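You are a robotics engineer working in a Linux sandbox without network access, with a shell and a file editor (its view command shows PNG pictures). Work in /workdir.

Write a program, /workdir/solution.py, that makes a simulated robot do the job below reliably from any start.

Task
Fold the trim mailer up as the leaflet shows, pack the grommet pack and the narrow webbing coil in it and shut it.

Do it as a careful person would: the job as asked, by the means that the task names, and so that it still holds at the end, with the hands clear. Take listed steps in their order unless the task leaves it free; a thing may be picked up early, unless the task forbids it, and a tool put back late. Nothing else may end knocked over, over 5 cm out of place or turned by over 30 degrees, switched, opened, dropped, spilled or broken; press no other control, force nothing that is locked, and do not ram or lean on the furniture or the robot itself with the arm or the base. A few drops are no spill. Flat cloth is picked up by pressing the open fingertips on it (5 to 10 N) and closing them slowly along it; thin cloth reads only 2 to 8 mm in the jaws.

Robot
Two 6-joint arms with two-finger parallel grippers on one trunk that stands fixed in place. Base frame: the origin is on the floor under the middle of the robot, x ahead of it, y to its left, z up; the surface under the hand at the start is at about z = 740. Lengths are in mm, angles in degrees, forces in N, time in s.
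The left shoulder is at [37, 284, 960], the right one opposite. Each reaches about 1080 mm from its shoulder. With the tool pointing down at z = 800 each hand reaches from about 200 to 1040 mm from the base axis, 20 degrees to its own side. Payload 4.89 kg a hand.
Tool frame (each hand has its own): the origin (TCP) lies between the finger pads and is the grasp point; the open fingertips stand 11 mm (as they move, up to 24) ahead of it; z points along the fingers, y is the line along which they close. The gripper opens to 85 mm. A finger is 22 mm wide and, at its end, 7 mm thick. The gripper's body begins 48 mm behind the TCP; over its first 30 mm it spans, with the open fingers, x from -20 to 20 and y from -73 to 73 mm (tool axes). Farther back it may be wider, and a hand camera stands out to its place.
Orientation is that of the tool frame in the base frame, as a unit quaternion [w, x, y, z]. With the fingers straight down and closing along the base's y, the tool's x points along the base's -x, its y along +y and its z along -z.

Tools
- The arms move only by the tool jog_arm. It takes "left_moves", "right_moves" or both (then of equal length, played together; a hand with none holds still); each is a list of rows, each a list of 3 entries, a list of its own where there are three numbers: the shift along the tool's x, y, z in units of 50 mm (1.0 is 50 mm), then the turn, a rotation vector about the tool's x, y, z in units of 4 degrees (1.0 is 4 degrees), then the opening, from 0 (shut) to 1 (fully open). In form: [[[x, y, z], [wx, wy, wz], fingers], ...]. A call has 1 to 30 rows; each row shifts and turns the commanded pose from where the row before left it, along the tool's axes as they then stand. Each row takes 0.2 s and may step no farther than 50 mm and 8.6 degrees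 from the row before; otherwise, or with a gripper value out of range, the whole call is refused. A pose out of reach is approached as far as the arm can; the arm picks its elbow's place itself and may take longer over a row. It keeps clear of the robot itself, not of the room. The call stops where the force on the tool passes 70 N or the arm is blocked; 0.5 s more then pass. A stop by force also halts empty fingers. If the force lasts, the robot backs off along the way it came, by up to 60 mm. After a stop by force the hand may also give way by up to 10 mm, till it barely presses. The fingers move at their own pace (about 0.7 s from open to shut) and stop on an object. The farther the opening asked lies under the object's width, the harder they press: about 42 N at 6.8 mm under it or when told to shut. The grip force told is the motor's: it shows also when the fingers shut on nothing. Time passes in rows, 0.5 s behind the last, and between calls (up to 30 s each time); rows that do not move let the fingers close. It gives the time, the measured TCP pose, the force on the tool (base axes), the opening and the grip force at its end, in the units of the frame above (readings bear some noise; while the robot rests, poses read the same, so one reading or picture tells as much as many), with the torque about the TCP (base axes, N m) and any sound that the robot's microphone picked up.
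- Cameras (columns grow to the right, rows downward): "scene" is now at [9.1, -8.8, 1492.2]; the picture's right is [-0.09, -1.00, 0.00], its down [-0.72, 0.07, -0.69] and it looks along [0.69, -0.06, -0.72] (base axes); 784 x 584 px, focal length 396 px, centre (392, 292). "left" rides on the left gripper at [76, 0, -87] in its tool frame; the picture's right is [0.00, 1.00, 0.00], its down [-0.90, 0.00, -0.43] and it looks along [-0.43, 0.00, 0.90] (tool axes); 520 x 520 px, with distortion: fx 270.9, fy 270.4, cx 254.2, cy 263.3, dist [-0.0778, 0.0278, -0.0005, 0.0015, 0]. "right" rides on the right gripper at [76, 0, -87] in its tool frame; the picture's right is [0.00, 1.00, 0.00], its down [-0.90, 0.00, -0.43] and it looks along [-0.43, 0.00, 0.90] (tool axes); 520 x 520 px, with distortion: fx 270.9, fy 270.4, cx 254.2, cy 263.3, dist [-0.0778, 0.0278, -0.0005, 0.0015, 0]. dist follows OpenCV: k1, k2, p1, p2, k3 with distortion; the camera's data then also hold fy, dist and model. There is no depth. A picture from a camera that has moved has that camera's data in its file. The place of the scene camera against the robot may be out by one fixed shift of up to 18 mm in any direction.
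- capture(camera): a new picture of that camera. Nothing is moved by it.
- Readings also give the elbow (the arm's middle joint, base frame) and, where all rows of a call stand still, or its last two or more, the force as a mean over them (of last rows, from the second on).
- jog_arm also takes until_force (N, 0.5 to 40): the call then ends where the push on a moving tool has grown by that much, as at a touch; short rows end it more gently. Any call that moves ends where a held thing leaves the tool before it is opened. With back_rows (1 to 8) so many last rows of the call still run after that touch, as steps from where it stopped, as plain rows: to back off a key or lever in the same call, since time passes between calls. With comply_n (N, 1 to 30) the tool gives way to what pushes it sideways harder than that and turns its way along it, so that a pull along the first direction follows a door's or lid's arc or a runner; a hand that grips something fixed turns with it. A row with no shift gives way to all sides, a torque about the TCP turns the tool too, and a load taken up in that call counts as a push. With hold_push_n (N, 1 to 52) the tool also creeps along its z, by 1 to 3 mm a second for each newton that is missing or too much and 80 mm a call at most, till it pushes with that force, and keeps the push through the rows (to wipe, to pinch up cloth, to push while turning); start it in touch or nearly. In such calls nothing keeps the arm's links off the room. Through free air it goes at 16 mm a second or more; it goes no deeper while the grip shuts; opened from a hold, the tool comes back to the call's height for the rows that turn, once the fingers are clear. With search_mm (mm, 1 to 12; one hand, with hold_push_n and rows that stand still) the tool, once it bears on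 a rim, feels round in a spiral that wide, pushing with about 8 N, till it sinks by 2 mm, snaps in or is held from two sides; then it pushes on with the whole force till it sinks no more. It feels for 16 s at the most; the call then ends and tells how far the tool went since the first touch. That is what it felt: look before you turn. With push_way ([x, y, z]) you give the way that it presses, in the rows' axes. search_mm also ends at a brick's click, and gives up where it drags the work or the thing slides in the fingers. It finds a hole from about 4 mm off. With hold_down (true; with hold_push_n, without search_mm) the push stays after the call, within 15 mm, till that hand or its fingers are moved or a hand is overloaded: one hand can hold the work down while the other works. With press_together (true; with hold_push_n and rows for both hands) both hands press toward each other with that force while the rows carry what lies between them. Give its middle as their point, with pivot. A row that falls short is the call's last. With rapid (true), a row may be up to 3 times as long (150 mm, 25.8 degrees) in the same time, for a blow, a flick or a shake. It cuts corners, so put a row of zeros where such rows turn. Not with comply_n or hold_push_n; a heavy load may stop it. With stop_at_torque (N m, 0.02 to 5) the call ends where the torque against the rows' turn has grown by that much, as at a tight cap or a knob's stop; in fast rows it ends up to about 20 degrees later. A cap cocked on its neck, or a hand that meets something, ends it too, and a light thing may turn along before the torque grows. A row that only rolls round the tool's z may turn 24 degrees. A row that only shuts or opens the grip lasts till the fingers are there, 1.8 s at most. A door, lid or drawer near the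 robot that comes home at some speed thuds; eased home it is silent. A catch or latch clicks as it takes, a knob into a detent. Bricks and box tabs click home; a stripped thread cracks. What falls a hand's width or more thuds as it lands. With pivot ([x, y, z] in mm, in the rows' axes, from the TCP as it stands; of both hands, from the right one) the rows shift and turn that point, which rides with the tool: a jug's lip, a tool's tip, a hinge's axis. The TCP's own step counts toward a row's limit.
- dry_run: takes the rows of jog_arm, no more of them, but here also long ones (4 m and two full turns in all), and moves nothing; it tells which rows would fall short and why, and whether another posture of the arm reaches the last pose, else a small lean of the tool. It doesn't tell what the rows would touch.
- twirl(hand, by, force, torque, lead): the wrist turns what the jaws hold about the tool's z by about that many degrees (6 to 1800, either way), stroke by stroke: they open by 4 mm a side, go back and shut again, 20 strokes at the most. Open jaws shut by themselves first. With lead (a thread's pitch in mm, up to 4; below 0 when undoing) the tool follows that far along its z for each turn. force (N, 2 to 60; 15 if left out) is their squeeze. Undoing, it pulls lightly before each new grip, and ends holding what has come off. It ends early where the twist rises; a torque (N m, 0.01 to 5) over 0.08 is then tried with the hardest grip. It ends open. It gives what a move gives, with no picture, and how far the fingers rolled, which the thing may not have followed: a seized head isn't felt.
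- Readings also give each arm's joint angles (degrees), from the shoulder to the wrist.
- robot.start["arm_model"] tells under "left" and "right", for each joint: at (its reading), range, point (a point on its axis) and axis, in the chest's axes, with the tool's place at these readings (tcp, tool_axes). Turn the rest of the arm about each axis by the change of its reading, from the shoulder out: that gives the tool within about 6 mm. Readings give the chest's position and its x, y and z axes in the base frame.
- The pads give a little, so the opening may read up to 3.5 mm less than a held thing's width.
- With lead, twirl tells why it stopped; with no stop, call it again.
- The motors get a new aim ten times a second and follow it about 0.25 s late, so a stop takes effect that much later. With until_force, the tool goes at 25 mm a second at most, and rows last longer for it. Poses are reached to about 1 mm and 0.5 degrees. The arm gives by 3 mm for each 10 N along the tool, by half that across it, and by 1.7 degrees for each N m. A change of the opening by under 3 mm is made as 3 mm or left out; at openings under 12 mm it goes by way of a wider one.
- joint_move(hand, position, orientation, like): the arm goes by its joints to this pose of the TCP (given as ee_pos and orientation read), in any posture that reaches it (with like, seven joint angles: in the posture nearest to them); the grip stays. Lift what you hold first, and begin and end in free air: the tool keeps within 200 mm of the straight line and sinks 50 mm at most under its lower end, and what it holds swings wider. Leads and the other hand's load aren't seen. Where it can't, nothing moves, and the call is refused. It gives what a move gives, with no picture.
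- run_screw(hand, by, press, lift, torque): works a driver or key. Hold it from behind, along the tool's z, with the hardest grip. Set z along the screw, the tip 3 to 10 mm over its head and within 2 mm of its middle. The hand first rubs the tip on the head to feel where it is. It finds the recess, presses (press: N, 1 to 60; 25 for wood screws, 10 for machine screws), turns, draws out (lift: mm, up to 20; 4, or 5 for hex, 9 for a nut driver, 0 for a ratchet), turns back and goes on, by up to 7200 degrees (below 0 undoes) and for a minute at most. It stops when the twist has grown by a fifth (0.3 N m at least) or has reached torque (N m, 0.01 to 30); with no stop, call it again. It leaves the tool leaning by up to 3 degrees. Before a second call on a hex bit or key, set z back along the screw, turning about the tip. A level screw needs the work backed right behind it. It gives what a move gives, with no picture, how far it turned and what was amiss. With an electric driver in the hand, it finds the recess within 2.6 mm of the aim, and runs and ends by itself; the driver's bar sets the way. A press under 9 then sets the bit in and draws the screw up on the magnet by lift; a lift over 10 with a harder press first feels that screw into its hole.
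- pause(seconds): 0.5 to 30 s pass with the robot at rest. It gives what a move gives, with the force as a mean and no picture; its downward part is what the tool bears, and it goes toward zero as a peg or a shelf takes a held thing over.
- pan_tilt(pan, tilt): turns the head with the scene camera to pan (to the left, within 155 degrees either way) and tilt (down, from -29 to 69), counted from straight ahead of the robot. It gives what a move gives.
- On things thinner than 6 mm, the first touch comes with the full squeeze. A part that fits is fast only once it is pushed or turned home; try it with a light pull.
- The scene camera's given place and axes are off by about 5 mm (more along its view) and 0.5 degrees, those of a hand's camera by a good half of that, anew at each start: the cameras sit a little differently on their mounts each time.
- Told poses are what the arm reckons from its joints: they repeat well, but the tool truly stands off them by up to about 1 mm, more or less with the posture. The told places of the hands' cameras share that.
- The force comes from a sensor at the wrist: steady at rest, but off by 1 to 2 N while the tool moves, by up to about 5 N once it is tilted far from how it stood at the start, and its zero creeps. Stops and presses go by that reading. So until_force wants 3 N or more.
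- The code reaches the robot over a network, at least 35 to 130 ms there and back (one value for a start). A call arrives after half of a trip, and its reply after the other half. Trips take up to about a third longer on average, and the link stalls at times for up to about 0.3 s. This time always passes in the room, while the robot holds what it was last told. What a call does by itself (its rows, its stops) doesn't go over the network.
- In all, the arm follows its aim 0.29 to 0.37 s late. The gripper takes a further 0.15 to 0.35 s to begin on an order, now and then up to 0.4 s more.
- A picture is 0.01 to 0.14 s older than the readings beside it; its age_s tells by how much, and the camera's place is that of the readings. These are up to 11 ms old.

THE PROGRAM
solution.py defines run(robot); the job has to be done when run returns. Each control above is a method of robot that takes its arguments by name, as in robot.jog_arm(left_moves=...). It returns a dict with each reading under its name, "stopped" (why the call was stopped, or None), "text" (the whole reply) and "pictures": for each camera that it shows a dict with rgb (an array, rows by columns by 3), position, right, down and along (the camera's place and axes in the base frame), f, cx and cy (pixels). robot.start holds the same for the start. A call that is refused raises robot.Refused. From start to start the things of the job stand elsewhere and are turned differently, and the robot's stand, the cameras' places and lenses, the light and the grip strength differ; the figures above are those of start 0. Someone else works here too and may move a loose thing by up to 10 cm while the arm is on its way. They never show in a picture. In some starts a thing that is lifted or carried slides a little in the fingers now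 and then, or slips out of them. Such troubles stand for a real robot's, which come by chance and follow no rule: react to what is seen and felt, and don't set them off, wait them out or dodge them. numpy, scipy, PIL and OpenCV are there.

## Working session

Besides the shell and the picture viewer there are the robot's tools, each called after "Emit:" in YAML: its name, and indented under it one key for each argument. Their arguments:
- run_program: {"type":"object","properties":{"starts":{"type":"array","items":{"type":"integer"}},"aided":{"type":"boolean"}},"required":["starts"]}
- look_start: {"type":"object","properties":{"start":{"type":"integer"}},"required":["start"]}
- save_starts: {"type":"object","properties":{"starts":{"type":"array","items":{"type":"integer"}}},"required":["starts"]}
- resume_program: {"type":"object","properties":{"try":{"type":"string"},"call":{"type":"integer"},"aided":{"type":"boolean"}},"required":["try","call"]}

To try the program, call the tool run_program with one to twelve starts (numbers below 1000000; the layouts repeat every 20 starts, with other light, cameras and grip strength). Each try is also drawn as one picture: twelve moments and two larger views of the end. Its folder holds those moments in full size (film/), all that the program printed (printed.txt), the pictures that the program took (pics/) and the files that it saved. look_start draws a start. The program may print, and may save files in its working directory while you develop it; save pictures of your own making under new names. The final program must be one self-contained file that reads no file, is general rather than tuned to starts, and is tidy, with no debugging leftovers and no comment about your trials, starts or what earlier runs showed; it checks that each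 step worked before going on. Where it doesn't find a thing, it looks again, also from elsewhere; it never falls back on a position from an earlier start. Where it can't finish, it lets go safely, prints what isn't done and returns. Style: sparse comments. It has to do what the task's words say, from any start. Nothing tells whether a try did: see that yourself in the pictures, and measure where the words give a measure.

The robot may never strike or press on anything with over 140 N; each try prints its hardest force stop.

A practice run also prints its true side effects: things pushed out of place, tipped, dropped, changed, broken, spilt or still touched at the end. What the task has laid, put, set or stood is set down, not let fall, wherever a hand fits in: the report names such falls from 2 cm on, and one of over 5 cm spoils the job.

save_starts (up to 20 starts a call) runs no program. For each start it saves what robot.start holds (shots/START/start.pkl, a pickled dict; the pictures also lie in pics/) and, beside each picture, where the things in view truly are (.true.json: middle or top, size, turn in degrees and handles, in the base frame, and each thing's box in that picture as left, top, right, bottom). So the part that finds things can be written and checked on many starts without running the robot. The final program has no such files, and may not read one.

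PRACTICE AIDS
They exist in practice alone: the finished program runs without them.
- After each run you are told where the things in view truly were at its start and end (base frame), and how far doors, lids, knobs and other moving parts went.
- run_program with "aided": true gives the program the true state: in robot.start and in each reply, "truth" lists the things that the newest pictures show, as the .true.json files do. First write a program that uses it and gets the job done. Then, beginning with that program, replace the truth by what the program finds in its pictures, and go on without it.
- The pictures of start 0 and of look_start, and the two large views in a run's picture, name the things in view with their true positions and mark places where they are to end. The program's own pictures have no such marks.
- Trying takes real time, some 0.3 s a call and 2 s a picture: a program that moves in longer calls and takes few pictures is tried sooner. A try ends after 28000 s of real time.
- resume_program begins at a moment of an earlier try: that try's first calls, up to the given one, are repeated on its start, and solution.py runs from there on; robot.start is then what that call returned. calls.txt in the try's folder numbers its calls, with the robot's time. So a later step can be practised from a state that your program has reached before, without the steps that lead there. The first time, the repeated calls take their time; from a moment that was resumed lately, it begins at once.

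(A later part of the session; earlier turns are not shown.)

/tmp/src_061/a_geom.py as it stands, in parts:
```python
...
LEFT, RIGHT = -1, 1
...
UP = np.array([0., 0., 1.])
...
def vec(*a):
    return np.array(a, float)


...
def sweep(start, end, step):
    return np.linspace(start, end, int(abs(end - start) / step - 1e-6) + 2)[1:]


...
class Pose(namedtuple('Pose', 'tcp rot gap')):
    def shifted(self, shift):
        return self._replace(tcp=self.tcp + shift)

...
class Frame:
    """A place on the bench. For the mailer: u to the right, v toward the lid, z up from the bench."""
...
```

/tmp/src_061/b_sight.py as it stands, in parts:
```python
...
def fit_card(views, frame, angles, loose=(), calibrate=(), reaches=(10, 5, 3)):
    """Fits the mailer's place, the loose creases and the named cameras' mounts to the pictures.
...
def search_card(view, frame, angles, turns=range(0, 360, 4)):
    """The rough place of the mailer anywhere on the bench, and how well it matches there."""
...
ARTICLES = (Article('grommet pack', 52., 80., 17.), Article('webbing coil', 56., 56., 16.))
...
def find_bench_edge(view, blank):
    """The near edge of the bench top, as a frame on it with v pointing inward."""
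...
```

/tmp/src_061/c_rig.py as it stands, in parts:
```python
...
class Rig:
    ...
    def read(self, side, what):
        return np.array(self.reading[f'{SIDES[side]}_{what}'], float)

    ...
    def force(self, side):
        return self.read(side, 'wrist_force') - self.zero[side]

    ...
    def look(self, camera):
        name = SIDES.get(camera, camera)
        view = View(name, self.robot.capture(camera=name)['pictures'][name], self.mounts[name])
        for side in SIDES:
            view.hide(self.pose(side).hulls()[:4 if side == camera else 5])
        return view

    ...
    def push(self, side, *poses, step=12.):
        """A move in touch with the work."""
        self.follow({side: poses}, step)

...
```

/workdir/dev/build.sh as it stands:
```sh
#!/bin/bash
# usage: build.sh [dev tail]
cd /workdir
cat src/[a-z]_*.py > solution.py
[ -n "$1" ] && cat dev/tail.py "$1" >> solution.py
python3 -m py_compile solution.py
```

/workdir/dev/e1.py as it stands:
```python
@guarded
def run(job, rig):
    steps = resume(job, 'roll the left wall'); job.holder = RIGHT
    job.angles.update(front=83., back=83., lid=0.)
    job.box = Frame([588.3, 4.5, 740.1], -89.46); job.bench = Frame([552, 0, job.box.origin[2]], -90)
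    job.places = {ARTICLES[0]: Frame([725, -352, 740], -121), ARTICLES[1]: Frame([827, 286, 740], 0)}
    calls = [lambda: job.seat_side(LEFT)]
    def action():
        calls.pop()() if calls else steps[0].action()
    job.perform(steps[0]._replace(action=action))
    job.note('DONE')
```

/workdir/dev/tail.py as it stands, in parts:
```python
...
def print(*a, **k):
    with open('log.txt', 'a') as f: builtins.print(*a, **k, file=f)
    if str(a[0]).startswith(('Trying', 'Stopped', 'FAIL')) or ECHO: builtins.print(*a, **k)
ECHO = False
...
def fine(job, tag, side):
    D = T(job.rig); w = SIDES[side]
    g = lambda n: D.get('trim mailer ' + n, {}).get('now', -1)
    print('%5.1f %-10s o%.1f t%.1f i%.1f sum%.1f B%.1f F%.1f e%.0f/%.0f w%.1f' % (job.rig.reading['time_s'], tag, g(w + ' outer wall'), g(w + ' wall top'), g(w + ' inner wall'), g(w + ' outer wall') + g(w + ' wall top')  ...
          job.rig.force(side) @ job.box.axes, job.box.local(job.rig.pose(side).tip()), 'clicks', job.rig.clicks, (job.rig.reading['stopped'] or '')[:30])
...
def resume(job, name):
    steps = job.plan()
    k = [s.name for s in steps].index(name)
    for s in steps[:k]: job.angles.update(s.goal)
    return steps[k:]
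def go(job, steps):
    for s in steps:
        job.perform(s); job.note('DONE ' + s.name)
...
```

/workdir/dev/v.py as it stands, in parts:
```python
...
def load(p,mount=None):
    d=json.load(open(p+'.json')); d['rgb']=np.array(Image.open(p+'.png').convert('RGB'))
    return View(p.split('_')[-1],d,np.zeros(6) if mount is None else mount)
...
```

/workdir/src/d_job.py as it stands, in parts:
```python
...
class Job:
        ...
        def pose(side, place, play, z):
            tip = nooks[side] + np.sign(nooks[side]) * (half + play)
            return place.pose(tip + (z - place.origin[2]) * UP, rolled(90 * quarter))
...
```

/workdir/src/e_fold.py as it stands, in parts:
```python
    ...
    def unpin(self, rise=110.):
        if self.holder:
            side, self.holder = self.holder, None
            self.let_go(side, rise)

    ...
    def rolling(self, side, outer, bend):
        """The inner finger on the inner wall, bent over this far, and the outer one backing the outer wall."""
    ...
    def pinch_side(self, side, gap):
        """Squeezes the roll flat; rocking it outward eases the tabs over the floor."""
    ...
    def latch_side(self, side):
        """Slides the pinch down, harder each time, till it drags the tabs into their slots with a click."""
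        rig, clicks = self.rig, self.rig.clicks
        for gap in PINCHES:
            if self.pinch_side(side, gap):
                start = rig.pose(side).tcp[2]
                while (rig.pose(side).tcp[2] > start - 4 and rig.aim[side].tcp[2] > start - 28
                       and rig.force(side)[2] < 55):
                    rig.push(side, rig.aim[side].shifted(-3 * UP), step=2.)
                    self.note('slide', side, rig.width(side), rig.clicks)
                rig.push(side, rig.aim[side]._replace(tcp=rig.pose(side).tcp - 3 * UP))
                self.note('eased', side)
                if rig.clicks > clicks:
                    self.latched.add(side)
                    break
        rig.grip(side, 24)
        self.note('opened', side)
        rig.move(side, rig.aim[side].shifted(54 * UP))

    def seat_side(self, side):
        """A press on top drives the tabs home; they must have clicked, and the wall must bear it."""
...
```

Emit:
resume_program:
  try: "061_start2006"
  call: 188
  aided: true

```text
start 2006: the program ran to its end; ended at 337 s after 21 calls; force stops 0; side effects: none; picture: runs/067_start2006/film.png
truly, at the start (base frame, mm): trim mailer middle [683.0, 57.0, 741.0], turned -96.0 degrees; grommet pack middle [725.0, -352.0, 748.0], turned -121.0 degrees; trim mailer inside top [687.0, 57.0, 743.0], turned -96.0 degrees; narrow webbing coil middle [827.0, 286.0, 748.0], turned 138.0 degrees; trim mailer left inner wall middle [702.0, 243.0, 741.0], turned to 0.0 degrees (shut 90.0, open 0.0); trim mailer left wall top middle [699.0, 211.0, 741.0], turned to 0.0 degrees (shut 90.0, open 0.0); trim mailer left outer wall middle [695.0, 179.0, 741.0], turned to -0.0 degrees (shut 90.0, open 0.0); trim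 mailer left back ear middle [778.0, 163.0, 741.0], turned to 0.0 degrees (shut 90.0, open 0.0); trim mailer left front ear middle [611.0, 180.0, 741.0], turned to -0.0 degrees (shut 90.0, open 0.0); trim mailer right front ear middle [588.0, -49.0, 741.0], turned to -0.0 degrees (shut 90.0, open 0.0); trim mailer right inner wall middle [665.0, -129.0, 741.0], turned to 0.0 degrees (shut 90.0, open 0.0); trim mailer right wall top middle [668.0, -97.0, 741.0], turned to 0.0 degrees (shut 90.0, open 0.0); trim mailer left lid wing middle [863.0, 143.0, 741.0], turned to 0.0 degrees (shut 90.0, open 0.0); trim mailer right outer wall middle [671.0, -65.0, 741.0], turned to -0.0 degrees (shut 90.0, open 0.0); trim mailer back wall middle [768.0, 48.0, 741.0], turned to -0.0 degrees (shut 90.0, open 0.0); trim mailer front wall middle [598.0, 65.0, 741.0], turned to 0.0 degrees (shut 90.0, open 0.0)
truly, at the end (base frame, mm): trim mailer middle [587.0, 4.0, 741.0], turned -90.0 degrees; grommet pack middle [725.0, -352.0, 748.0], turned -121.0 degrees; trim mailer inside top [591.0, 4.0, 743.0], turned -90.0 degrees; narrow webbing coil middle [827.0, 286.0, 748.0], turned 138.0 degrees; trim mailer tuck flap middle [668.0, 5.0, 933.0], turned to -0.0 degrees (shut 90.0, open 0.0); trim mailer left wall top middle [587.0, 134.0, 790.0], turned to 42.8 degrees (shut 90.0, open 0.0); trim mailer left inner wall middle [587.0, 106.0, 801.0], turned to 69.9 degrees (shut 90.0, open 0.0); trim mailer left lid wing middle [658.0, 108.0, 854.0], turned to 0.0 degrees (shut 90.0, open 0.0); trim mailer lid middle [658.0, 5.0, 854.0], turned to 0.3 degrees (shut 90.0, open 0.0); trim mailer right lid wing middle [657.0, -98.0, 855.0], turned to 4.2 degrees (shut 90.0, open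 0.0); trim mailer left outer wall middle [587.0, 116.0, 764.0], turned to 51.4 degrees (shut 90.0, open 0.0); trim mailer left front ear middle [552.0, 94.0, 772.0], turned to 89.9 degrees (shut 90.0, open 0.0); trim mailer left back ear middle [622.0, 95.0, 772.0], turned to 89.8 degrees (shut 90.0, open 0.0); trim mailer right front ear middle [553.0, -86.0, 772.0], turned to 89.9 degrees (shut 90.0, open 0.0); trim mailer front wall middle [527.0, 4.0, 770.0], turned to 82.7 degrees (shut 90.0, open 0.0); trim mailer right back ear middle [623.0, -86.0, 772.0], turned to 87.4 degrees (shut 90.0, open 0.0)
truly, parts that move: trim mailer left inner wall turns from 90 (shut) to 0 (open) degrees: 0 at the start, 0 to 76.1 on the way, 69.9 at the end; trim mailer left wall top turns from 90 (shut) to 0 (open) degrees: 0 at the start, 0 to 45 on the way, 42.8 at the end; trim mailer left outer wall turns from 90 (shut) to 0 (open) degrees: -0 at the start, -0 to 53.8 on the way, 51.4 at the end; trim mailer left back ear turns from 90 (shut) to 0 (open) degrees: 0 at the start, 0 to 93.3 on the way, 89.8 at the end; trim mailer left front ear turns from 90 (shut) to 0 (open) degrees: -0 at the start, -0 to 93.4 on the way, 89.9 at the end; trim mailer right front ear turns from 90 (shut) to 0 (open) degrees: -0 at the start, -0 to 89.9 on the way, 89.9 at the end; trim mailer right inner wall turns from 90 (shut) to 0 (open) degrees: 0 at the start, 0 to 0 on the way, 0 at the end; trim mailer right wall top turns from 90 (shut) to 0 (open) degrees: 0 at the start, 0 to 0 on the way, 0 at the end
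316.9 top | B=83 F=83 LBe=88 LFe=88 Li=74 Lo=51 Lt=45 RBe=87 RFe=90 Rlidwg=4 | 588,4 y-90 | L(0,-0,1) R(3,-1,32) [-88.2  -5.6  62.8]  stopped in row 6 (left hand): the force on the too
320.8 seated 0 | B=84 F=84 LBe=93 LFe=93 Li=76 Lo=54 Lt=43 RBe=87 RFe=90 Rlidwg=4 | 588,4 y-90 | L(2,-1,29) R(2,-0,31) [-85.5  -5.1  61.1]  
Trying to roll the left wall: the left wall did not latch.
328.0 hover 71.2 | B=82 F=83 LBe=90 LFe=90 Li=70 Lo=51 Lt=43 RBe=87 RFe=90 Rlidwg=4 | 587,4 y-90 | L(-0,0,0) R(0,0,0)   
Trying to roll the left wall: the mailer is no longer where it was seen.
331.3 hover 71.9 | B=82 F=83 LBe=90 LFe=90 Li=70 Lo=51 Lt=43 RBe=87 RFe=90 Rlidwg=4 | 587,4 y-90 | L(-1,-0,0) R(0,0,0)   
Trying to roll the left wall: the mailer is no longer where it was seen.
334.9 hover 71.9 | B=82 F=83 LBe=90 LFe=90 Li=70 Lo=51 Lt=43 RBe=87 RFe=90 Rlidwg=4 | 587,4 y-90 | L(-0,-0,1) R(0,0,0)   
Trying to roll the left wall: the mailer is no longer where it was seen.
FAILURE four tries to roll the left wall were in vain
336.9 fail | B=82 F=83 LBe=90 LFe=90 Li=70 Lo=51 Lt=43 RBe=87 RFe=90 Rlidwg=4 | 587,4 y-90 | L(-0,0,0) R(0,0,-1)
```

```bash
cd /workdir && sed -i 's/    calls = \[lambda/    job.views = {LEFT: rig.look(LEFT)}\n    calls = [lambda/' dev/e1.py && dev/build.sh dev/e1.py
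```

```text
(no output)
```

Emit:
resume_program:
  try: "061_start2006"
  call: 188
  aided: true

```text
start 2006: the program ran to its end; ended at 417 s after 86 calls; force stops 0; side effects: none; picture: runs/068_start2006/film.png
truly, at the start (base frame, mm): trim mailer middle [683.0, 57.0, 741.0], turned -96.0 degrees; grommet pack middle [725.0, -352.0, 748.0], turned -121.0 degrees; trim mailer inside top [687.0, 57.0, 743.0], turned -96.0 degrees; narrow webbing coil middle [827.0, 286.0, 748.0], turned 138.0 degrees; trim mailer left inner wall middle [702.0, 243.0, 741.0], turned to 0.0 degrees (shut 90.0, open 0.0); trim mailer left wall top middle [699.0, 211.0, 741.0], turned to 0.0 degrees (shut 90.0, open 0.0); trim mailer left outer wall middle [695.0, 179.0, 741.0], turned to -0.0 degrees (shut 90.0, open 0.0); trim mailer left back ear middle [778.0, 163.0, 741.0], turned to 0.0 degrees (shut 90.0, open 0.0); trim mailer left front ear middle [611.0, 180.0, 741.0], turned to -0.0 degrees (shut 90.0, open 0.0); trim mailer right front ear middle [588.0, -49.0, 741.0], turned to -0.0 degrees (shut 90.0, open 0.0); trim mailer right inner wall middle [665.0, -129.0, 741.0], turned to 0.0 degrees (shut 90.0, open 0.0); trim mailer right wall top middle [668.0, -97.0, 741.0], turned to 0.0 degrees (shut 90.0, open 0.0); trim mailer left lid wing middle [863.0, 143.0, 741.0], turned to 0.0 degrees (shut 90.0, open 0.0); trim mailer right outer wall middle [671.0, -65.0, 741.0], turned to -0.0 degrees (shut 90.0, open 0.0); trim mailer back wall middle [768.0, 48.0, 741.0], turned to -0.0 degrees (shut 90.0, open 0.0); trim mailer front wall middle [598.0, 65.0, 741.0], turned to 0.0 degrees (shut 90.0, open 0.0)
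truly, at the end (base frame, mm): trim mailer middle [590.0, 5.0, 741.0], turned -90.0 degrees; grommet pack middle [725.0, -352.0, 748.0], turned -121.0 degrees; trim mailer inside top [594.0, 5.0, 743.0], turned -90.0 degrees; narrow webbing coil middle [827.0, 286.0, 748.0], turned 138.0 degrees; trim mailer right lid wing middle [649.0, -99.0, 855.0], turned to 4.1 degrees (shut 90.0, open 0.0); trim mailer right inner wall middle [589.0, -182.0, 742.0], turned to -0.0 degrees (shut 90.0, open 0.0); trim mailer left lid wing middle [651.0, 108.0, 855.0], turned to 0.0 degrees (shut 90.0, open 0.0); trim mailer right wall top middle [589.0, -150.0, 742.0], turned to 0.0 degrees (shut 90.0, open 0.0); trim mailer left wall top middle [590.0, 95.0, 799.0], turned to 92.2 degrees (shut 90.0, open 0.0); trim mailer right front ear middle [557.0, -85.0, 770.0], turned to 89.8 degrees (shut 90.0, open 0.0); trim mailer left front ear middle [558.0, 95.0, 770.0], turned to 89.5 degrees (shut 90.0, open 0.0); trim mailer right outer wall middle [590.0, -118.0, 742.0], turned to 0.1 degrees (shut 90.0, open 0.0); trim mailer left outer wall middle [590.0, 98.0, 771.0], turned to 89.5 degrees (shut 90.0, open 0.0); trim mailer left inner wall middle [590.0, 91.0, 771.0], turned to 87.1 degrees (shut 90.0, open 0.0); trim mailer right back ear middle [622.0, -87.0, 770.0], turned to 87.4 degrees (shut 90.0, open 0.0); trim mailer left back ear middle [623.0, 95.0, 770.0], turned to 89.5 degrees (shut 90.0, open 0.0)
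truly, parts that move: trim mailer left inner wall turns from 90 (shut) to 0 (open) degrees: 0 at the start, 0 to 120.1 on the way, 87.1 at the end; trim mailer left wall top turns from 90 (shut) to 0 (open) degrees: 0 at the start, 0 to 93.5 on the way, 92.2 at the end; trim mailer left outer wall turns from 90 (shut) to 0 (open) degrees: -0 at the start, -0 to 90.5 on the way, 89.5 at the end; trim mailer left back ear turns from 90 (shut) to 0 (open) degrees: 0 at the start, 0 to 93.3 on the way, 89.5 at the end; trim mailer left front ear turns from 90 (shut) to 0 (open) degrees: -0 at the start, -0 to 93.3 on the way, 89.5 at the end; trim mailer right front ear turns from 90 (shut) to 0 (open) degrees: -0 at the start, -0 to 89.9 on the way, 89.8 at the end; trim mailer right inner wall turns from 90 (shut) to 0 (open) degrees: 0 at the start, 0 to 0 on the way, -0 at the end; trim mailer right wall top turns from 90 (shut) to 0 (open) degrees: 0 at the start, 0 to 0 on the way, 0 at the end
  
385.3 eased | B=83 F=83 LBe=90 LFe=90 Li=105 Lo=90 Lt=76 RBe=87 RFe=90 | 589,5 y-90 | L(-0,-1,6) R(5,-3,33) [-89.6  -3.   18.3]  
389.4 flat 9.2 38.4 | B=83 F=83 LBe=90 LFe=90 Li=114 Lo=90 Lt=66 RBe=87 RFe=90 | 589,4 y-90 | L(1,-3,-0) R(5,-3,34) [-89.6  -4.8  24.3]  
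390.5 slide 9.2 0 | B=83 F=83 LBe=90 LFe=90 Li=114 Lo=90 Lt=66 RBe=87 RFe=90 | 589,4 y-90 | L(-1,-6,11) R(4,-1,32) [-89.7  -4.8  24.3]  
391.5 slide 9.2 0 | B=83 F=83 LBe=90 LFe=90 Li=114 Lo=90 Lt=66 RBe=87 RFe=90 | 590,4 y-90 | L(-3,-5,17) R(5,-1,32) [-89.6  -4.7  24.2]  
392.6 slide 9.2 0 | B=83 F=83 LBe=90 LFe=90 Li=114 Lo=90 Lt=66 RBe=87 RFe=90 | 590,4 y-90 | L(-2,-3,20) R(5,-1,33) [-89.6  -4.7  24.2]  
393.7 slide 9.2 0 | B=83 F=83 LBe=90 LFe=90 Li=114 Lo=90 Lt=66 RBe=87 RFe=90 | 590,4 y-90 | L(-3,-5,26) R(5,-1,32) [-89.6  -4.5  24.2]  
394.8 slide 9.2 0 | B=83 F=83 LBe=90 LFe=90 Li=114 Lo=90 Lt=66 RBe=87 RFe=90 | 590,4 y-90 | L(-4,-10,37) R(4,0,32) [-89.6  -4.5  24.1]  
395.8 slide 9.2 0 | B=83 F=83 LBe=90 LFe=90 Li=113 Lo=90 Lt=66 RBe=87 RFe=90 | 590,4 y-90 | L(-5,-9,39) R(5,-0,32) [-89.6  -4.4  24.1]  
396.9 slide 9.2 0 | B=83 F=83 LBe=90 LFe=90 Li=112 Lo=90 Lt=68 RBe=87 RFe=90 | 590,4 y-90 | L(-6,-11,46) R(5,1,31) [-89.6  -4.3  23.8]  
398.0 slide 9.2 0 | B=83 F=83 LBe=90 LFe=90 Li=104 Lo=90 Lt=76 RBe=87 RFe=90 | 590,4 y-90 | L(-6,-11,48) R(4,1,32) [-89.5  -3.7  21.1]  
399.0 slide 9.2 0 | B=83 F=83 LBe=90 LFe=90 Li=101 Lo=90 Lt=79 RBe=87 RFe=90 | 590,4 y-90 | L(-5,-9,49) R(5,1,31) [-89.6  -2.8  18.9]  
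400.1 eased | B=86 F=86 LBe=90 LFe=90 Li=101 Lo=90 Lt=80 RBe=87 RFe=90 | 590,4 y-90 | L(-1,-4,5) R(5,-1,33) [-89.7  -2.8  18.9] ['heard: click, click'] 
401.8 opened | B=88 F=88 LBe=90 LFe=90 Li=101 Lo=90 Lt=78 RBe=87 RFe=90 | 590,4 y-90 | L(1,0,-1) R(5,-1,33) [-89.8  -2.4  19. ]  
405.8 top | B=88 F=88 LBe=90 LFe=90 Li=101 Lo=90 Lt=78 RBe=87 RFe=90 | 590,5 y-90 | L(-0,1,1) R(4,-1,33) [-87.9  -4.5  61.8]  stopped in row 6 (left hand): the force on the too
409.7 seated 2 | B=88 F=88 LBe=90 LFe=90 Li=87 Lo=90 Lt=94 RBe=87 RFe=90 | 590,5 y-90 | L(-1,-0,29) R(4,0,32) [-86.5  -4.8  59.7]  
416.6 fit [590.    5.1] -89.9 {'lid': 0} 146 [0.6, 0.0] | LBe=90 LFe=90 Li=87 Lo=90 Lt=92 RBe=87 RFe=90 Rlidwg=4 | 590,5 y-90 | L(-0,0,0) R(0,0,0)   
416.6 rolled/sprung 0.6 16.7 | LBe=90 LFe=90 Li=87 Lo=90 Lt=92 RBe=87 RFe=90 Rlidwg=4 | 590,5 y-90 | L(-0,0,0) R(0,0,0)   
416.6 DONE | LBe=90 LFe=90 Li=87 Lo=90 Lt=92 RBe=87 RFe=90 Rlidwg=4 g725,-352,748 n827,286,748 | 590,5 y-90 | L(-0,0,0) R(0,0,0)
```

```bash
cd /workdir && cat > dev/e1.py <<'P'
@guarded
def run(job, rig):
    resume(job, 'roll the left wall'); job.holder = RIGHT
    job.box = Frame([588.3, 4.5, 740.1], -89.46); job.bench = Frame([552, 0, job.box.origin[2]], -90)
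    rig.aim[LEFT] = job.rolling(LEFT, 90, 100)
    job.note = lambda tag='', side=None, *m: None
    rig.push(LEFT, *[job.rolling(LEFT, 90, a) for a in sweep(100, 150, 4)], step=20.)
    side = LEFT
    for gap in (5.5, 2.5):
        job.pinch_side(side, gap)
        fine(job, 'P%.1f g%.0f' % (gap, rig.read(side, 'gripper_force')), side)
        start = rig.pose(side).tcp[2]
        while (rig.pose(side).tcp[2] > start - 14 and not rig.clicks and rig.force(side)[2] < 55):
            rig.push(side, rig.aim[side].shifted(-3 * UP), step=2.)
            if rig.pose(side).tcp[2] < start - 1: fine(job, ' slid g%.0f' % rig.read(side, 'gripper_force'), side)
        rig.push(side, rig.aim[side]._replace(tcp=rig.pose(side).tcp - 3 * UP))
        if rig.clicks: break
P
dev/build.sh dev/e1.py
```

```text
(no output)
```

Emit:
resume_program:
  try: "061_start2006"
  call: 146
  aided: true

```text
start 2006: the program ran to its end; ended at 281 s after 14 calls; force stops 0; side effects: to box is still touched; to box left side is still touched; to box left inner is still touched; picture: runs/069_start2006/film.png
truly, at the start (base frame, mm): trim mailer middle [683.0, 57.0, 741.0], turned -96.0 degrees; grommet pack middle [725.0, -352.0, 748.0], turned -121.0 degrees; trim mailer inside top [687.0, 57.0, 743.0], turned -96.0 degrees; narrow webbing coil middle [827.0, 286.0, 748.0], turned 138.0 degrees; trim mailer left inner wall middle [702.0, 243.0, 741.0], turned to 0.0 degrees (shut 90.0, open 0.0); trim mailer left wall top middle [699.0, 211.0, 741.0], turned to 0.0 degrees (shut 90.0, open 0.0); trim mailer left outer wall middle [695.0, 179.0, 741.0], turned to -0.0 degrees (shut 90.0, open 0.0); trim mailer left back ear middle [778.0, 163.0, 741.0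], turned to 0.0 degrees (shut 90.0, open 0.0); trim mailer left front ear middle [611.0, 180.0, 741.0], turned to -0.0 degrees (shut 90.0, open 0.0); trim mailer right front ear middle [588.0, -49.0, 741.0], turned to -0.0 degrees (shut 90.0, open 0.0); trim mailer right inner wall middle [665.0, -129.0, 741.0], turned to 0.0 degrees (shut 90.0, open 0.0); trim mailer right wall top middle [668.0, -97.0, 741.0], turned to 0.0 degrees (shut 90.0, open 0.0); trim mailer left lid wing middle [863.0, 143.0, 741.0], turned to 0.0 degrees (shut 90.0, open 0.0); trim mailer right outer wall middle [671.0, -65.0, 741.0], turned to -0.0 degrees (shut 90.0, open 0.0); trim mailer back wall middle [768.0, 48.0, 741.0], turned to -0.0 degrees (shut 90.0, open 0.0); trim mailer front wall middle [598.0, 65.0, 741.0], turned to 0.0 degrees (shut 90.0, open 0.0)
truly, at the end (base frame, mm): trim mailer middle [587.0, 5.0, 741.0], turned -90.0 degrees; grommet pack middle [725.0, -352.0, 748.0], turned -121.0 degrees; trim mailer inside top [591.0, 5.0, 743.0], turned -90.0 degrees; trim mailer left inner wall middle [587.0, 91.0, 772.0], turned to 100.1 degrees (shut 90.0, open 0.0); trim mailer left outer wall middle [587.0, 98.0, 771.0], turned to 90.2 degrees (shut 90.0, open 0.0); trim mailer left wall top middle [587.0, 94.0, 800.0], turned to 80.3 degrees (shut 90.0, open 0.0); trim mailer left front ear middle [554.0, 94.0, 770.0], turned to 89.7 degrees (shut 90.0, open 0.0); trim mailer back wall middle [645.0, 5.0, 771.0], turned to 87.2 degrees (shut 90.0, open 0.0); trim mailer front wall middle [529.0, 4.0, 770.0], turned to 87.2 degrees (shut 90.0, open 0.0); trim mailer right back ear middle [621.0, -86.0, 770.0], turned to 87.5 degrees (shut 90.0, open 0.0); trim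 mailer right front ear middle [555.0, -86.0, 770.0], turned to 89.9 degrees (shut 90.0, open 0.0); trim mailer left lid wing middle [648.0, 108.0, 855.0], turned to 0.0 degrees (shut 90.0, open 0.0); trim mailer lid middle [649.0, 5.0, 854.0], turned to 0.3 degrees (shut 90.0, open 0.0); trim mailer right outer wall middle [588.0, -118.0, 742.0], turned to 0.1 degrees (shut 90.0, open 0.0); trim mailer right lid wing middle [648.0, -98.0, 855.0], turned to 4.3 degrees (shut 90.0, open 0.0); trim mailer tuck flap middle [652.0, 5.0, 934.0], turned to -0.0 degrees (shut 90.0, open 0.0)
truly, parts that move: trim mailer left inner wall turns from 90 (shut) to 0 (open) degrees: 0 at the start, 0 to 114.3 on the way, 100.1 at the end; trim mailer left wall top turns from 90 (shut) to 0 (open) degrees: 0 at the start, 0 to 80.4 on the way, 80.3 at the end; trim mailer left outer wall turns from 90 (shut) to 0 (open) degrees: -0 at the start, -0 to 90.7 on the way, 90.2 at the end; trim mailer left back ear turns from 90 (shut) to 0 (open) degrees: 0 at the start, 0 to 93.6 on the way, 89.7 at the end; trim mailer left front ear turns from 90 (shut) to 0 (open) degrees: -0 at the start, -0 to 94.3 on the way, 89.7 at the end; trim mailer right front ear turns from 90 (shut) to 0 (open) degrees: -0 at the start, -0 to 89.9 on the way, 89.9 at the end; trim mailer right inner wall turns from 90 (shut) to 0 (open) degrees: 0 at the start, 0 to 0 on the way, 0 at the end; trim mailer right wall top turns from 90 (shut) to 0 (open) degrees: 0 at the start, 0 to 0 on the way, 0 at the end
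resumed after stopped in row 13 (left hand): the held 
resumed after stopped in row 2 (left hand): the held t
272.8 P5.5 g28   o90.1 t66.2 i113.7 sum270.0 B83.0 F83.0 e90/90 w9.2 [-0.5  1.9  1. ] [-90.1  -4.5  24.5] clicks 0 
279.9  slid g16  o90.3 t80.3 i100.1 sum270.7 B84.9 F85.0 e90/90 w9.5 [-2.5 -1.6 21.8] [-89.9  -3.5  15.5] clicks 2
```

```bash
cd /workdir && python3 - <<'P'
def sub(f,a,b):
    s=open(f).read(); assert s.count(a)==1,(f,a); open(f,'w').write(s.replace(a,b))
sub('src/e_fold.py','''                while (rig.pose(side).tcp[2] > start - 4 and rig.aim[side].tcp[2] > start - 28
                       and rig.force(side)[2] < 55):
''','''                while (start - rig.pose(side).tcp[2] < (4 if rig.clicks > clicks else 11)
                       and start - rig.aim[side].tcp[2] < 30 and rig.force(side)[2] < 55):
''')
P
cat > dev/e1.py <<'P'
import random
@guarded
def run(job, rig):
    resume(job, 'roll the left wall'); job.holder = RIGHT
    r = random.SystemRandom(); d = [r.uniform(-.8, .8) for _ in range(4)]
    print('offset', np.round(d, 1))
    job.box = Frame(vec(588.3, 4.5, 740.1) + d[:3], -89.46 + d[3] / 2); job.bench = Frame([552, 0, job.box.origin[2]], -90)
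    rig.aim[LEFT] = job.rolling(LEFT, 90, 100)
    job.note = lambda tag='', side=None, *m: tag in ('flat', 'eased', 'opened', 'seated') and fine(job, tag + ' g%.0f' % rig.read(LEFT, 'gripper_force'), LEFT)
    rig.push(LEFT, *[job.rolling(LEFT, 90, a) for a in sweep(100, 150, 4)], step=20.)
    job.latch_side(LEFT)
    job.seat_side(LEFT)
P
dev/build.sh dev/e1.py
```

```text
(no output)
```

Emit:
resume_program:
  try: "061_start2006"
  call: 146
  aided: true

```text
start 2006: the program ran to its end; ended at 306 s after 35 calls; force stops 0; side effects: to box is still touched; picture: runs/070_start2006/film.png
truly, at the start (base frame, mm): trim mailer middle [683.0, 57.0, 741.0], turned -96.0 degrees; grommet pack middle [725.0, -352.0, 748.0], turned -121.0 degrees; trim mailer inside top [687.0, 57.0, 743.0], turned -96.0 degrees; narrow webbing coil middle [827.0, 286.0, 748.0], turned 138.0 degrees; trim mailer left inner wall middle [702.0, 243.0, 741.0], turned to 0.0 degrees (shut 90.0, open 0.0); trim mailer left wall top middle [699.0, 211.0, 741.0], turned to 0.0 degrees (shut 90.0, open 0.0); trim mailer left outer wall middle [695.0, 179.0, 741.0], turned to -0.0 degrees (shut 90.0, open 0.0); trim mailer left back ear middle [778.0, 163.0, 741.0], turned to 0.0 degrees (shut 90.0, open 0.0); trim mailer left front ear middle [611.0, 180.0, 741.0], turned to -0.0 degrees (shut 90.0, open 0.0); trim mailer right front ear middle [588.0, -49.0, 741.0], turned to -0.0 degrees (shut 90.0, open 0.0); trim mailer right inner wall middle [665.0, -129.0, 741.0], turned to 0.0 degrees (shut 90.0, open 0.0); trim mailer right wall top middle [668.0, -97.0, 741.0], turned to 0.0 degrees (shut 90.0, open 0.0); trim mailer left lid wing middle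 [863.0, 143.0, 741.0], turned to 0.0 degrees (shut 90.0, open 0.0); trim mailer right outer wall middle [671.0, -65.0, 741.0], turned to -0.0 degrees (shut 90.0, open 0.0); trim mailer back wall middle [768.0, 48.0, 741.0], turned to -0.0 degrees (shut 90.0, open 0.0); trim mailer front wall middle [598.0, 65.0, 741.0], turned to 0.0 degrees (shut 90.0, open 0.0)
truly, at the end (base frame, mm): trim mailer middle [588.0, 4.0, 741.0], turned -90.0 degrees; grommet pack middle [725.0, -352.0, 748.0], turned -121.0 degrees; trim mailer inside top [592.0, 4.0, 743.0], turned -90.0 degrees; narrow webbing coil middle [827.0, 286.0, 748.0], turned 138.0 degrees; trim mailer back wall middle [645.0, 4.0, 771.0], turned to 87.9 degrees (shut 90.0, open 0.0); trim mailer front wall middle [530.0, 4.0, 770.0], turned to 87.9 degrees (shut 90.0, open 0.0); trim mailer right back ear middle [621.0, -87.0, 770.0], turned to 87.4 degrees (shut 90.0, open 0.0); trim mailer right front ear middle [556.0, -86.0, 770.0], turned to 89.9 degrees (shut 90.0, open 0.0); trim mailer left inner wall middle [587.0, 90.0, 771.0], turned to 86.6 degrees (shut 90.0, open 0.0); trim mailer lid middle [648.0, 4.0, 854.0], turned to 0.3 degrees (shut 90.0, open 0.0); trim mailer left outer wall middle [587.0, 98.0, 771.0], turned to 89.5 degrees (shut 90.0, open 0.0); trim mailer left wall top middle [587.0, 94.0, 799.0], turned to 92.7 degrees (shut 90.0, open 0.0); trim mailer left front ear middle [555.0, 94.0, 770.0], turned to 89.5 degrees (shut 90.0, open 0.0); trim mailer right outer wall middle [588.0, -118.0, 742.0], turned to 0.6 degrees (shut 90.0, open 0.0); trim mailer right lid wing middle [647.0, -99.0, 855.0], turned to 4.3 degrees (shut 90.0, open 0.0); trim mailer left lid wing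 middle [648.0, 108.0, 855.0], turned to 0.0 degrees (shut 90.0, open 0.0)
truly, parts that move: trim mailer left inner wall turns from 90 (shut) to 0 (open) degrees: 0 at the start, 0 to 111.1 on the way, 86.6 at the end; trim mailer left wall top turns from 90 (shut) to 0 (open) degrees: 0 at the start, 0 to 93.8 on the way, 92.7 at the end; trim mailer left outer wall turns from 90 (shut) to 0 (open) degrees: -0 at the start, -0 to 90.8 on the way, 89.5 at the end; trim mailer left back ear turns from 90 (shut) to 0 (open) degrees: 0 at the start, 0 to 93.7 on the way, 89.5 at the end; trim mailer left front ear turns from 90 (shut) to 0 (open) degrees: -0 at the start, -0 to 94.3 on the way, 89.5 at the end; trim mailer right front ear turns from 90 (shut) to 0 (open) degrees: -0 at the start, -0 to 89.9 on the way, 89.9 at the end; trim mailer right inner wall turns from 90 (shut) to 0 (open) degrees: 0 at the start, 0 to 0 on the way, 0 at the end; trim mailer right wall top turns from 90 (shut) to 0 (open) degrees: 0 at the start, 0 to 0 on the way, 0 at the end
offset [ 0.5 -0.8  0.4  0.2]
resumed after stopped in row 13 (left hand): the held 
272.0 flat g16   o90.3 t69.5 i110.5 sum270.3 B82.9 F82.9 e90/90 w9.5 [-3.2 -0.3  3.6] [-90.7  -4.7  25.7] clicks 0 
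280.4 eased g15  o90.0 t78.1 i102.2 sum270.3 B83.2 F83.2 e90/90 w9.5 [-1.3 -0.1  6.3] [-90.8  -2.8  13. ] clicks 0 
284.7 flat g27   o90.1 t70.6 i109.4 sum270.1 B83.1 F83.1 e90/90 w9.2 [-2.2 -0.6 -0.6] [-89.7  -4.8  24.3] clicks 0 
293.4 eased g28  o90.0 t81.9 i98.5 sum270.4 B87.0 F87.1 e90/90 w9.5 [-2.7 -0.4  8.6] [-89.8  -3.7  18.9] clicks 2 
295.2 opened g0  o89.6 t80.5 i98.7 sum268.8 B87.5 F87.5 e90/90 w24.5 [-0.4  0.1 -0.1] [-89.4  -3.9  18.9] clicks 2 
303.0 seated g29 o90.4 t93.8 i86.6 sum270.8 B87.9 F87.9 e90/90 w0.0 [-0.5 -1.6 30.1] [-86.6  -5.5  59.3] clicks 2
```

Emit:
resume_program:
  try: "061_start2006"
  call: 146
  aided: true

```text
start 2006: the program ran to its end; ended at 307 s after 36 calls; force stops 0; side effects: to box is still touched; picture: runs/071_start2006/film.png
truly, at the start (base frame, mm): trim mailer middle [683.0, 57.0, 741.0], turned -96.0 degrees; grommet pack middle [725.0, -352.0, 748.0], turned -121.0 degrees; trim mailer inside top [687.0, 57.0, 743.0], turned -96.0 degrees; narrow webbing coil middle [827.0, 286.0, 748.0], turned 138.0 degrees; trim mailer left inner wall middle [702.0, 243.0, 741.0], turned to 0.0 degrees (shut 90.0, open 0.0); trim mailer left wall top middle [699.0, 211.0, 741.0], turned to 0.0 degrees (shut 90.0, open 0.0); trim mailer left outer wall middle [695.0, 179.0, 741.0], turned to -0.0 degrees (shut 90.0, open 0.0); trim mailer left back ear middle [778.0, 163.0, 741.0], turned to 0.0 degrees (shut 90.0, open 0.0); trim mailer left front ear middle [611.0, 180.0, 741.0], turned to -0.0 degrees (shut 90.0, open 0.0); trim mailer right front ear middle [588.0, -49.0, 741.0], turned to -0.0 degrees (shut 90.0, open 0.0); trim mailer right inner wall middle [665.0, -129.0, 741.0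], turned to 0.0 degrees (shut 90.0, open 0.0); trim mailer right wall top middle [668.0, -97.0, 741.0], turned to 0.0 degrees (shut 90.0, open 0.0); trim mailer left lid wing middle [863.0, 143.0, 741.0], turned to 0.0 degrees (shut 90.0, open 0.0); trim mailer right outer wall middle [671.0, -65.0, 741.0], turned to -0.0 degrees (shut 90.0, open 0.0); trim mailer back wall middle [768.0, 48.0, 741.0], turned to -0.0 degrees (shut 90.0, open 0.0); trim mailer front wall middle [598.0, 65.0, 741.0], turned to 0.0 degrees (shut 90.0, open 0.0)
truly, at the end (base frame, mm): trim mailer middle [588.0, 4.0, 741.0], turned -90.0 degrees; grommet pack middle [725.0, -352.0, 748.0], turned -121.0 degrees; trim mailer inside top [592.0, 4.0, 743.0], turned -90.0 degrees; narrow webbing coil middle [827.0, 286.0, 748.0], turned 138.0 degrees; trim mailer back wall middle [645.0, 4.0, 771.0], turned to 87.9 degrees (shut 90.0, open 0.0); trim mailer front wall middle [530.0, 4.0, 770.0], turned to 87.9 degrees (shut 90.0, open 0.0); trim mailer right back ear middle [621.0, -87.0, 770.0], turned to 87.5 degrees (shut 90.0, open 0.0); trim mailer right front ear middle [555.0, -86.0, 770.0], turned to 89.9 degrees (shut 90.0, open 0.0); trim mailer left inner wall middle [587.0, 91.0, 771.0], turned to 87.0 degrees (shut 90.0, open 0.0); trim mailer lid middle [648.0, 4.0, 854.0], turned to 0.2 degrees (shut 90.0, open 0.0); trim mailer left outer wall middle [587.0, 98.0, 771.0], turned to 89.5 degrees (shut 90.0, open 0.0); trim mailer left wall top middle [587.0, 95.0, 799.0], turned to 92.3 degrees (shut 90.0, open 0.0); trim mailer left front ear middle [555.0, 94.0, 770.0], turned to 89.5 degrees (shut 90.0, open 0.0); trim mailer right outer wall middle [588.0, -118.0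, 742.0], turned to 0.1 degrees (shut 90.0, open 0.0); trim mailer right lid wing middle [647.0, -99.0, 855.0], turned to 4.3 degrees (shut 90.0, open 0.0); trim mailer left lid wing middle [648.0, 108.0, 855.0], turned to 0.0 degrees (shut 90.0, open 0.0)
truly, parts that move: trim mailer left inner wall turns from 90 (shut) to 0 (open) degrees: 0 at the start, 0 to 114.1 on the way, 87 at the end; trim mailer left wall top turns from 90 (shut) to 0 (open) degrees: 0 at the start, 0 to 93.5 on the way, 92.3 at the end; trim mailer left outer wall turns from 90 (shut) to 0 (open) degrees: -0 at the start, -0 to 90.6 on the way, 89.5 at the end; trim mailer left back ear turns from 90 (shut) to 0 (open) degrees: 0 at the start, 0 to 94 on the way, 89.5 at the end; trim mailer left front ear turns from 90 (shut) to 0 (open) degrees: -0 at the start, -0 to 94.3 on the way, 89.5 at the end; trim mailer right front ear turns from 90 (shut) to 0 (open) degrees: -0 at the start, -0 to 89.9 on the way, 89.9 at the end; trim mailer right inner wall turns from 90 (shut) to 0 (open) degrees: 0 at the start, 0 to 0 on the way, 0 at the end; trim mailer right wall top turns from 90 (shut) to 0 (open) degrees: 0 at the start, 0 to 0 on the way, 0 at the end
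offset [ 0.5  0.1  0.1 -0.1]
resumed after stopped in row 2 (left hand): the held t
269.7 flat g16   o90.1 t65.8 i114.1 sum270.0 B82.8 F82.7 e90/90 w9.2 [-1.6  1.5 -0.4] [-89.9  -5.   24.6] clicks 0 
278.1 eased g16  o90.3 t75.8 i104.4 sum270.5 B83.0 F83.0 e90/90 w9.2 [-1.5  0.4  7.3] [-89.6  -3.4  13.1] clicks 0 
283.9 flat g23   o90.0 t67.5 i112.4 sum269.9 B82.9 F82.9 e90/90 w9.2 [-0.6 -2.1 -1.3] [-89.2  -4.7  22.9] clicks 0 
294.6 eased g22  o90.0 t81.3 i99.1 sum270.4 B86.8 F86.9 e90/90 w9.5 [-2.  -1.5  7.6] [-89.4  -2.2  10.3] clicks 2 
296.2 opened g0  o89.6 t80.1 i99.1 sum268.8 B87.4 F87.4 e90/90 w24.5 [-0.3  0.4  0. ] [-89.3  -1.9  10.7] clicks 2 
304.1 seated g29 o90.4 t93.5 i86.9 sum270.8 B87.9 F87.9 e90/90 w0.0 [-0.  -0.2 28.2] [-86.5  -4.7  59.6] clicks 2
```

Emit:
resume_program:
  try: "061_start2006"
  call: 146
  aided: true

```text
start 2006: the program ran to its end; ended at 308 s after 36 calls; force stops 0; side effects: to box is still touched; picture: runs/072_start2006/film.png
truly, at the start (base frame, mm): trim mailer middle [683.0, 57.0, 741.0], turned -96.0 degrees; grommet pack middle [725.0, -352.0, 748.0], turned -121.0 degrees; trim mailer inside top [687.0, 57.0, 743.0], turned -96.0 degrees; narrow webbing coil middle [827.0, 286.0, 748.0], turned 138.0 degrees; trim mailer left inner wall middle [702.0, 243.0, 741.0], turned to 0.0 degrees (shut 90.0, open 0.0); trim mailer left wall top middle [699.0, 211.0, 741.0], turned to 0.0 degrees (shut 90.0, open 0.0); trim mailer left outer wall middle [695.0, 179.0, 741.0], turned to -0.0 degrees (shut 90.0, open 0.0); trim mailer left back ear middle [778.0, 163.0, 741.0], turned to 0.0 degrees (shut 90.0, open 0.0); trim mailer left front ear middle [611.0, 180.0, 741.0], turned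 to -0.0 degrees (shut 90.0, open 0.0); trim mailer right front ear middle [588.0, -49.0, 741.0], turned to -0.0 degrees (shut 90.0, open 0.0); trim mailer right inner wall middle [665.0, -129.0, 741.0], turned to 0.0 degrees (shut 90.0, open 0.0); trim mailer right wall top middle [668.0, -97.0, 741.0], turned to 0.0 degrees (shut 90.0, open 0.0); trim mailer left lid wing middle [863.0, 143.0, 741.0], turned to 0.0 degrees (shut 90.0, open 0.0); trim mailer right outer wall middle [671.0, -65.0, 741.0], turned to -0.0 degrees (shut 90.0, open 0.0); trim mailer back wall middle [768.0, 48.0, 741.0], turned to -0.0 degrees (shut 90.0, open 0.0); trim mailer front wall middle [598.0, 65.0, 741.0], turned to 0.0 degrees (shut 90.0, open 0.0)
truly, at the end (base frame, mm): trim mailer middle [588.0, 4.0, 741.0], turned -90.0 degrees; grommet pack middle [725.0, -352.0, 748.0], turned -121.0 degrees; trim mailer inside top [592.0, 4.0, 743.0], turned -90.0 degrees; narrow webbing coil middle [827.0, 286.0, 748.0], turned 138.0 degrees; trim mailer back wall middle [645.0, 5.0, 771.0], turned to 87.9 degrees (shut 90.0, open 0.0); trim mailer front wall middle [530.0, 4.0, 770.0], turned to 87.9 degrees (shut 90.0, open 0.0); trim mailer right back ear middle [621.0, -86.0, 770.0], turned to 87.5 degrees (shut 90.0, open 0.0); trim mailer right front ear middle [556.0, -86.0, 770.0], turned to 89.9 degrees (shut 90.0, open 0.0); trim mailer left inner wall middle [587.0, 91.0, 771.0], turned to 86.7 degrees (shut 90.0, open 0.0); trim mailer lid middle [648.0, 5.0, 854.0], turned to 0.2 degrees (shut 90.0, open 0.0); trim mailer left outer wall middle [587.0, 98.0, 771.0], turned to 89.5 degrees (shut 90.0, open 0.0); trim mailer left wall top middle [587.0, 95.0, 799.0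], turned to 92.6 degrees (shut 90.0, open 0.0); trim mailer left front ear middle [554.0, 94.0, 770.0], turned to 89.5 degrees (shut 90.0, open 0.0); trim mailer right outer wall middle [588.0, -118.0, 742.0], turned to 0.1 degrees (shut 90.0, open 0.0); trim mailer right lid wing middle [647.0, -98.0, 855.0], turned to 4.3 degrees (shut 90.0, open 0.0); trim mailer left lid wing middle [647.0, 108.0, 855.0], turned to 0.0 degrees (shut 90.0, open 0.0)
truly, parts that move: trim mailer left inner wall turns from 90 (shut) to 0 (open) degrees: 0 at the start, 0 to 113.8 on the way, 86.7 at the end; trim mailer left wall top turns from 90 (shut) to 0 (open) degrees: 0 at the start, 0 to 93.9 on the way, 92.6 at the end; trim mailer left outer wall turns from 90 (shut) to 0 (open) degrees: -0 at the start, -0 to 90.6 on the way, 89.5 at the end; trim mailer left back ear turns from 90 (shut) to 0 (open) degrees: 0 at the start, 0 to 94 on the way, 89.5 at the end; trim mailer left front ear turns from 90 (shut) to 0 (open) degrees: -0 at the start, -0 to 94.3 on the way, 89.5 at the end; trim mailer right front ear turns from 90 (shut) to 0 (open) degrees: -0 at the start, -0 to 89.9 on the way, 89.9 at the end; trim mailer right inner wall turns from 90 (shut) to 0 (open) degrees: 0 at the start, 0 to 0 on the way, 0 at the end; trim mailer right wall top turns from 90 (shut) to 0 (open) degrees: 0 at the start, 0 to 0 on the way, 0 at the end
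offset [ 0.  -0.8  0.8  0.8]
resumed after stopped in row 2 (left hand): the held t
269.7 flat g14   o90.1 t66.2 i113.7 sum270.0 B82.7 F82.6 e90/90 w9.2 [-2.3  2.8 -0.6] [-90.2  -4.9  24.3] clicks 0 
278.1 eased g15  o90.0 t74.8 i105.4 sum270.2 B82.9 F82.9 e90/90 w9.5 [-1.5  1.9  6.9] [-90.1  -3.7  11.9] clicks 0 
283.2 flat g29   o90.1 t66.2 i113.7 sum270.0 B82.8 F82.8 e90/90 w9.2 [-2.6  1.2 -1.5] [-90.1  -4.7  23.5] clicks 0 
294.6 eased g22  o90.2 t80.9 i99.5 sum270.6 B86.7 F86.8 e90/90 w9.5 [-2.   0.5  7.4] [-90.1  -2.5   9.8] clicks 2 
296.7 opened g0  o89.6 t79.6 i99.6 sum268.8 B87.4 F87.4 e90/90 w24.5 [-0.1  0.3  0.1] [-90.1  -2.4   9.9] clicks 2 
304.6 seated g28 o90.4 t93.9 i86.5 sum270.8 B87.9 F87.9 e90/90 w0.0 [-0.9 -1.4 29.1] [-86.4  -5.1  58.7] clicks 2
```

```bash
cd /workdir && cat > /tmp/t.py <<'P'
exec(open('/workdir/dev/v.py').read())
M={'left':np.zeros(6),'right':np.zeros(6)}
vs=[load('/workdir/runs/061_start2006/pics/'+n,M[n[4:]]) for n in ('021_left','022_right','025_left','026_right')]
F,_=search_card(vs[0],Frame([640,0,740],-90),{})
F,A,s=fit_card(vs,F,{},calibrate=['left','right'])
print(F.origin,F.yaw,sum(s.values()))
b=[find_bench_edge(v,F) for v in vs]; b=[x for x in b if x][0]
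open('/tmp/m.txt','w').write("def s2006(job):\n    job.rig.mounts.update({'left': vec(*%s), 'right': vec(*%s)}); job.bench = Frame([%.1f, 0, 740.], %.2f)\n    job.places = {ARTICLES[0]: Frame([725, -352, 740], -121), ARTICLES[1]: Frame([827, 286, 740], 0)}\n    job.views = {LEFT: job.rig.look(LEFT)}\n"%(np.round(M['left'],2).tolist(),np.round(M['right'],2).tolist(),b.origin[0],b.yaw))
P
python3 /tmp/t.py; cat /tmp/m.txt; cat /tmp/m.txt >> dev/tail.py
cat > dev/e1.py <<'P'
@guarded
def run(job, rig):
    global ECHO; ECHO = False
    steps = resume(job, 'roll the left wall'); job.holder = RIGHT
    job.angles.update(front=83., back=83., lid=0.)
    job.box = Frame([588.3, 4.5, 740.1], -89.46); s2006(job)
    rig.aim[LEFT] = job.rolling(LEFT, 90, 100)
    def first():
        rig.push(LEFT, *[job.rolling(LEFT, 90, a) for a in sweep(100, 150, 4)], step=20.)
        job.latch_side(LEFT); job.seat_side(LEFT); job.unpin(); job.angles.update(front=88., back=88.)
    go(job, [steps[0]._replace(action=first), *steps[1:]])
P
dev/build.sh dev/e1.py
```

```text
[627.98   2.37 740.  ] -91.13912783501684 732
def s2006(job):
    job.rig.mounts.update({'left': vec(*[-4.53, 0.86, 5.02, -0.04, 0.32, -0.38]), 'right': vec(*[-1.06, 0.01, 1.24, 0.02, 0.06, -0.23])}); job.bench = Frame([551.2, 0, 740.], -89.95)
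    job.places = {ARTICLES[0]: Frame([725, -352, 740], -121), ARTICLES[1]: Frame([827, 286, 740], 0)}
    job.views = {LEFT: job.rig.look(LEFT)}
```

Emit:
resume_program:
  try: "061_start2006"
  call: 146
  aided: true

```text
start 2006: the program ran to its end; ended at 540 s after 174 calls; force stops 0; side effects: none; picture: runs/073_start2006/film.png
truly, at the start (base frame, mm): trim mailer middle [683.0, 57.0, 741.0], turned -96.0 degrees; grommet pack middle [725.0, -352.0, 748.0], turned -121.0 degrees; trim mailer inside top [687.0, 57.0, 743.0], turned -96.0 degrees; narrow webbing coil middle [827.0, 286.0, 748.0], turned 138.0 degrees; trim mailer left inner wall middle [702.0, 243.0, 741.0], turned to 0.0 degrees (shut 90.0, open 0.0); trim mailer left wall top middle [699.0, 211.0, 741.0], turned to 0.0 degrees (shut 90.0, open 0.0); trim mailer left outer wall middle [695.0, 179.0, 741.0], turned to -0.0 degrees (shut 90.0, open 0.0); trim mailer left back ear middle [778.0, 163.0, 741.0], turned to 0.0 degrees (shut 90.0, open 0.0); trim mailer left front ear middle [611.0, 180.0, 741.0], turned to -0.0 degrees (shut 90.0, open 0.0); trim mailer right front ear middle [588.0, -49.0, 741.0], turned to -0.0 degrees (shut 90.0, open 0.0); trim mailer right inner wall middle [665.0, -129.0, 741.0], turned to 0.0 degrees (shut 90.0, open 0.0); trim mailer right wall top middle [668.0, -97.0, 741.0], turned to 0.0 degrees (shut 90.0, open 0.0); trim mailer left lid wing middle [863.0, 143.0, 741.0], turned to 0.0 degrees (shut 90.0, open 0.0); trim mailer right outer wall middle [671.0, -65.0, 741.0], turned to -0.0 degrees (shut 90.0, open 0.0); trim mailer back wall middle [768.0, 48.0, 741.0], turned to -0.0 degrees (shut 90.0, open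 0.0); trim mailer front wall middle [598.0, 65.0, 741.0], turned to 0.0 degrees (shut 90.0, open 0.0)
truly, at the end (base frame, mm): trim mailer middle [651.0, 4.0, 741.0], turned -89.0 degrees; trim mailer right wall top middle [652.0, -86.0, 799.0], turned to 92.2 degrees (shut 90.0, open 0.0); trim mailer left wall top middle [649.0, 95.0, 799.0], turned to 91.9 degrees (shut 90.0, open 0.0); trim mailer right outer wall middle [652.0, -89.0, 771.0], turned to 89.5 degrees (shut 90.0, open 0.0); trim mailer left outer wall middle [649.0, 98.0, 771.0], turned to 89.5 degrees (shut 90.0, open 0.0); trim mailer right lid wing middle [652.0, -78.0, 778.0], turned to 88.9 degrees (shut 90.0, open 0.0); trim mailer right inner wall middle [652.0, -82.0, 771.0], turned to 87.1 degrees (shut 90.0, open 0.0); trim mailer left lid wing middle [649.0, 87.0, 778.0], turned to 88.8 degrees (shut 90.0, open 0.0); trim mailer left inner wall middle [649.0, 91.0, 771.0], turned to 87.4 degrees (shut 90.0, open 0.0); trim mailer lid middle [651.0, 4.0, 800.0], turned to 88.8 degrees (shut 90.0, open 0.0); trim mailer tuck flap middle [597.0, 3.0, 774.0], turned to 90.8 degrees (shut 90.0, open 0.0); trim mailer front wall middle [594.0, 3.0, 770.0], turned to 89.2 degrees (shut 90.0, open 0.0); trim mailer back wall middle [707.0, 5.0, 771.0], turned to 91.1 degrees (shut 90.0, open 0.0)
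truly, parts that move: trim mailer left inner wall turns from 90 (shut) to 0 (open) degrees: 0 at the start, 0 to 114.8 on the way, 87.4 at the end; trim mailer left wall top turns from 90 (shut) to 0 (open) degrees: 0 at the start, 0 to 93.9 on the way, 91.9 at the end; trim mailer left outer wall turns from 90 (shut) to 0 (open) degrees: -0 at the start, -0 to 90.7 on the way, 89.5 at the end; trim mailer left back ear turns from 90 (shut) to 0 (open) degrees: 0 at the start, 0 to 93.5 on the way, 89.5 at the end; trim mailer left front ear turns from 90 (shut) to 0 (open) degrees: -0 at the start, -0 to 94.3 on the way, 89.5 at the end; trim mailer right front ear turns from 90 (shut) to 0 (open) degrees: -0 at the start, -0 to 91.5 on the way, 89.5 at the end; trim mailer right inner wall turns from 90 (shut) to 0 (open) degrees: 0 at the start, 0 to 109.5 on the way, 87.1 at the end; trim mailer right wall top turns from 90 (shut) to 0 (open) degrees: 0 at the start, 0 to 99.3 on the way, 92.2 at the end
```

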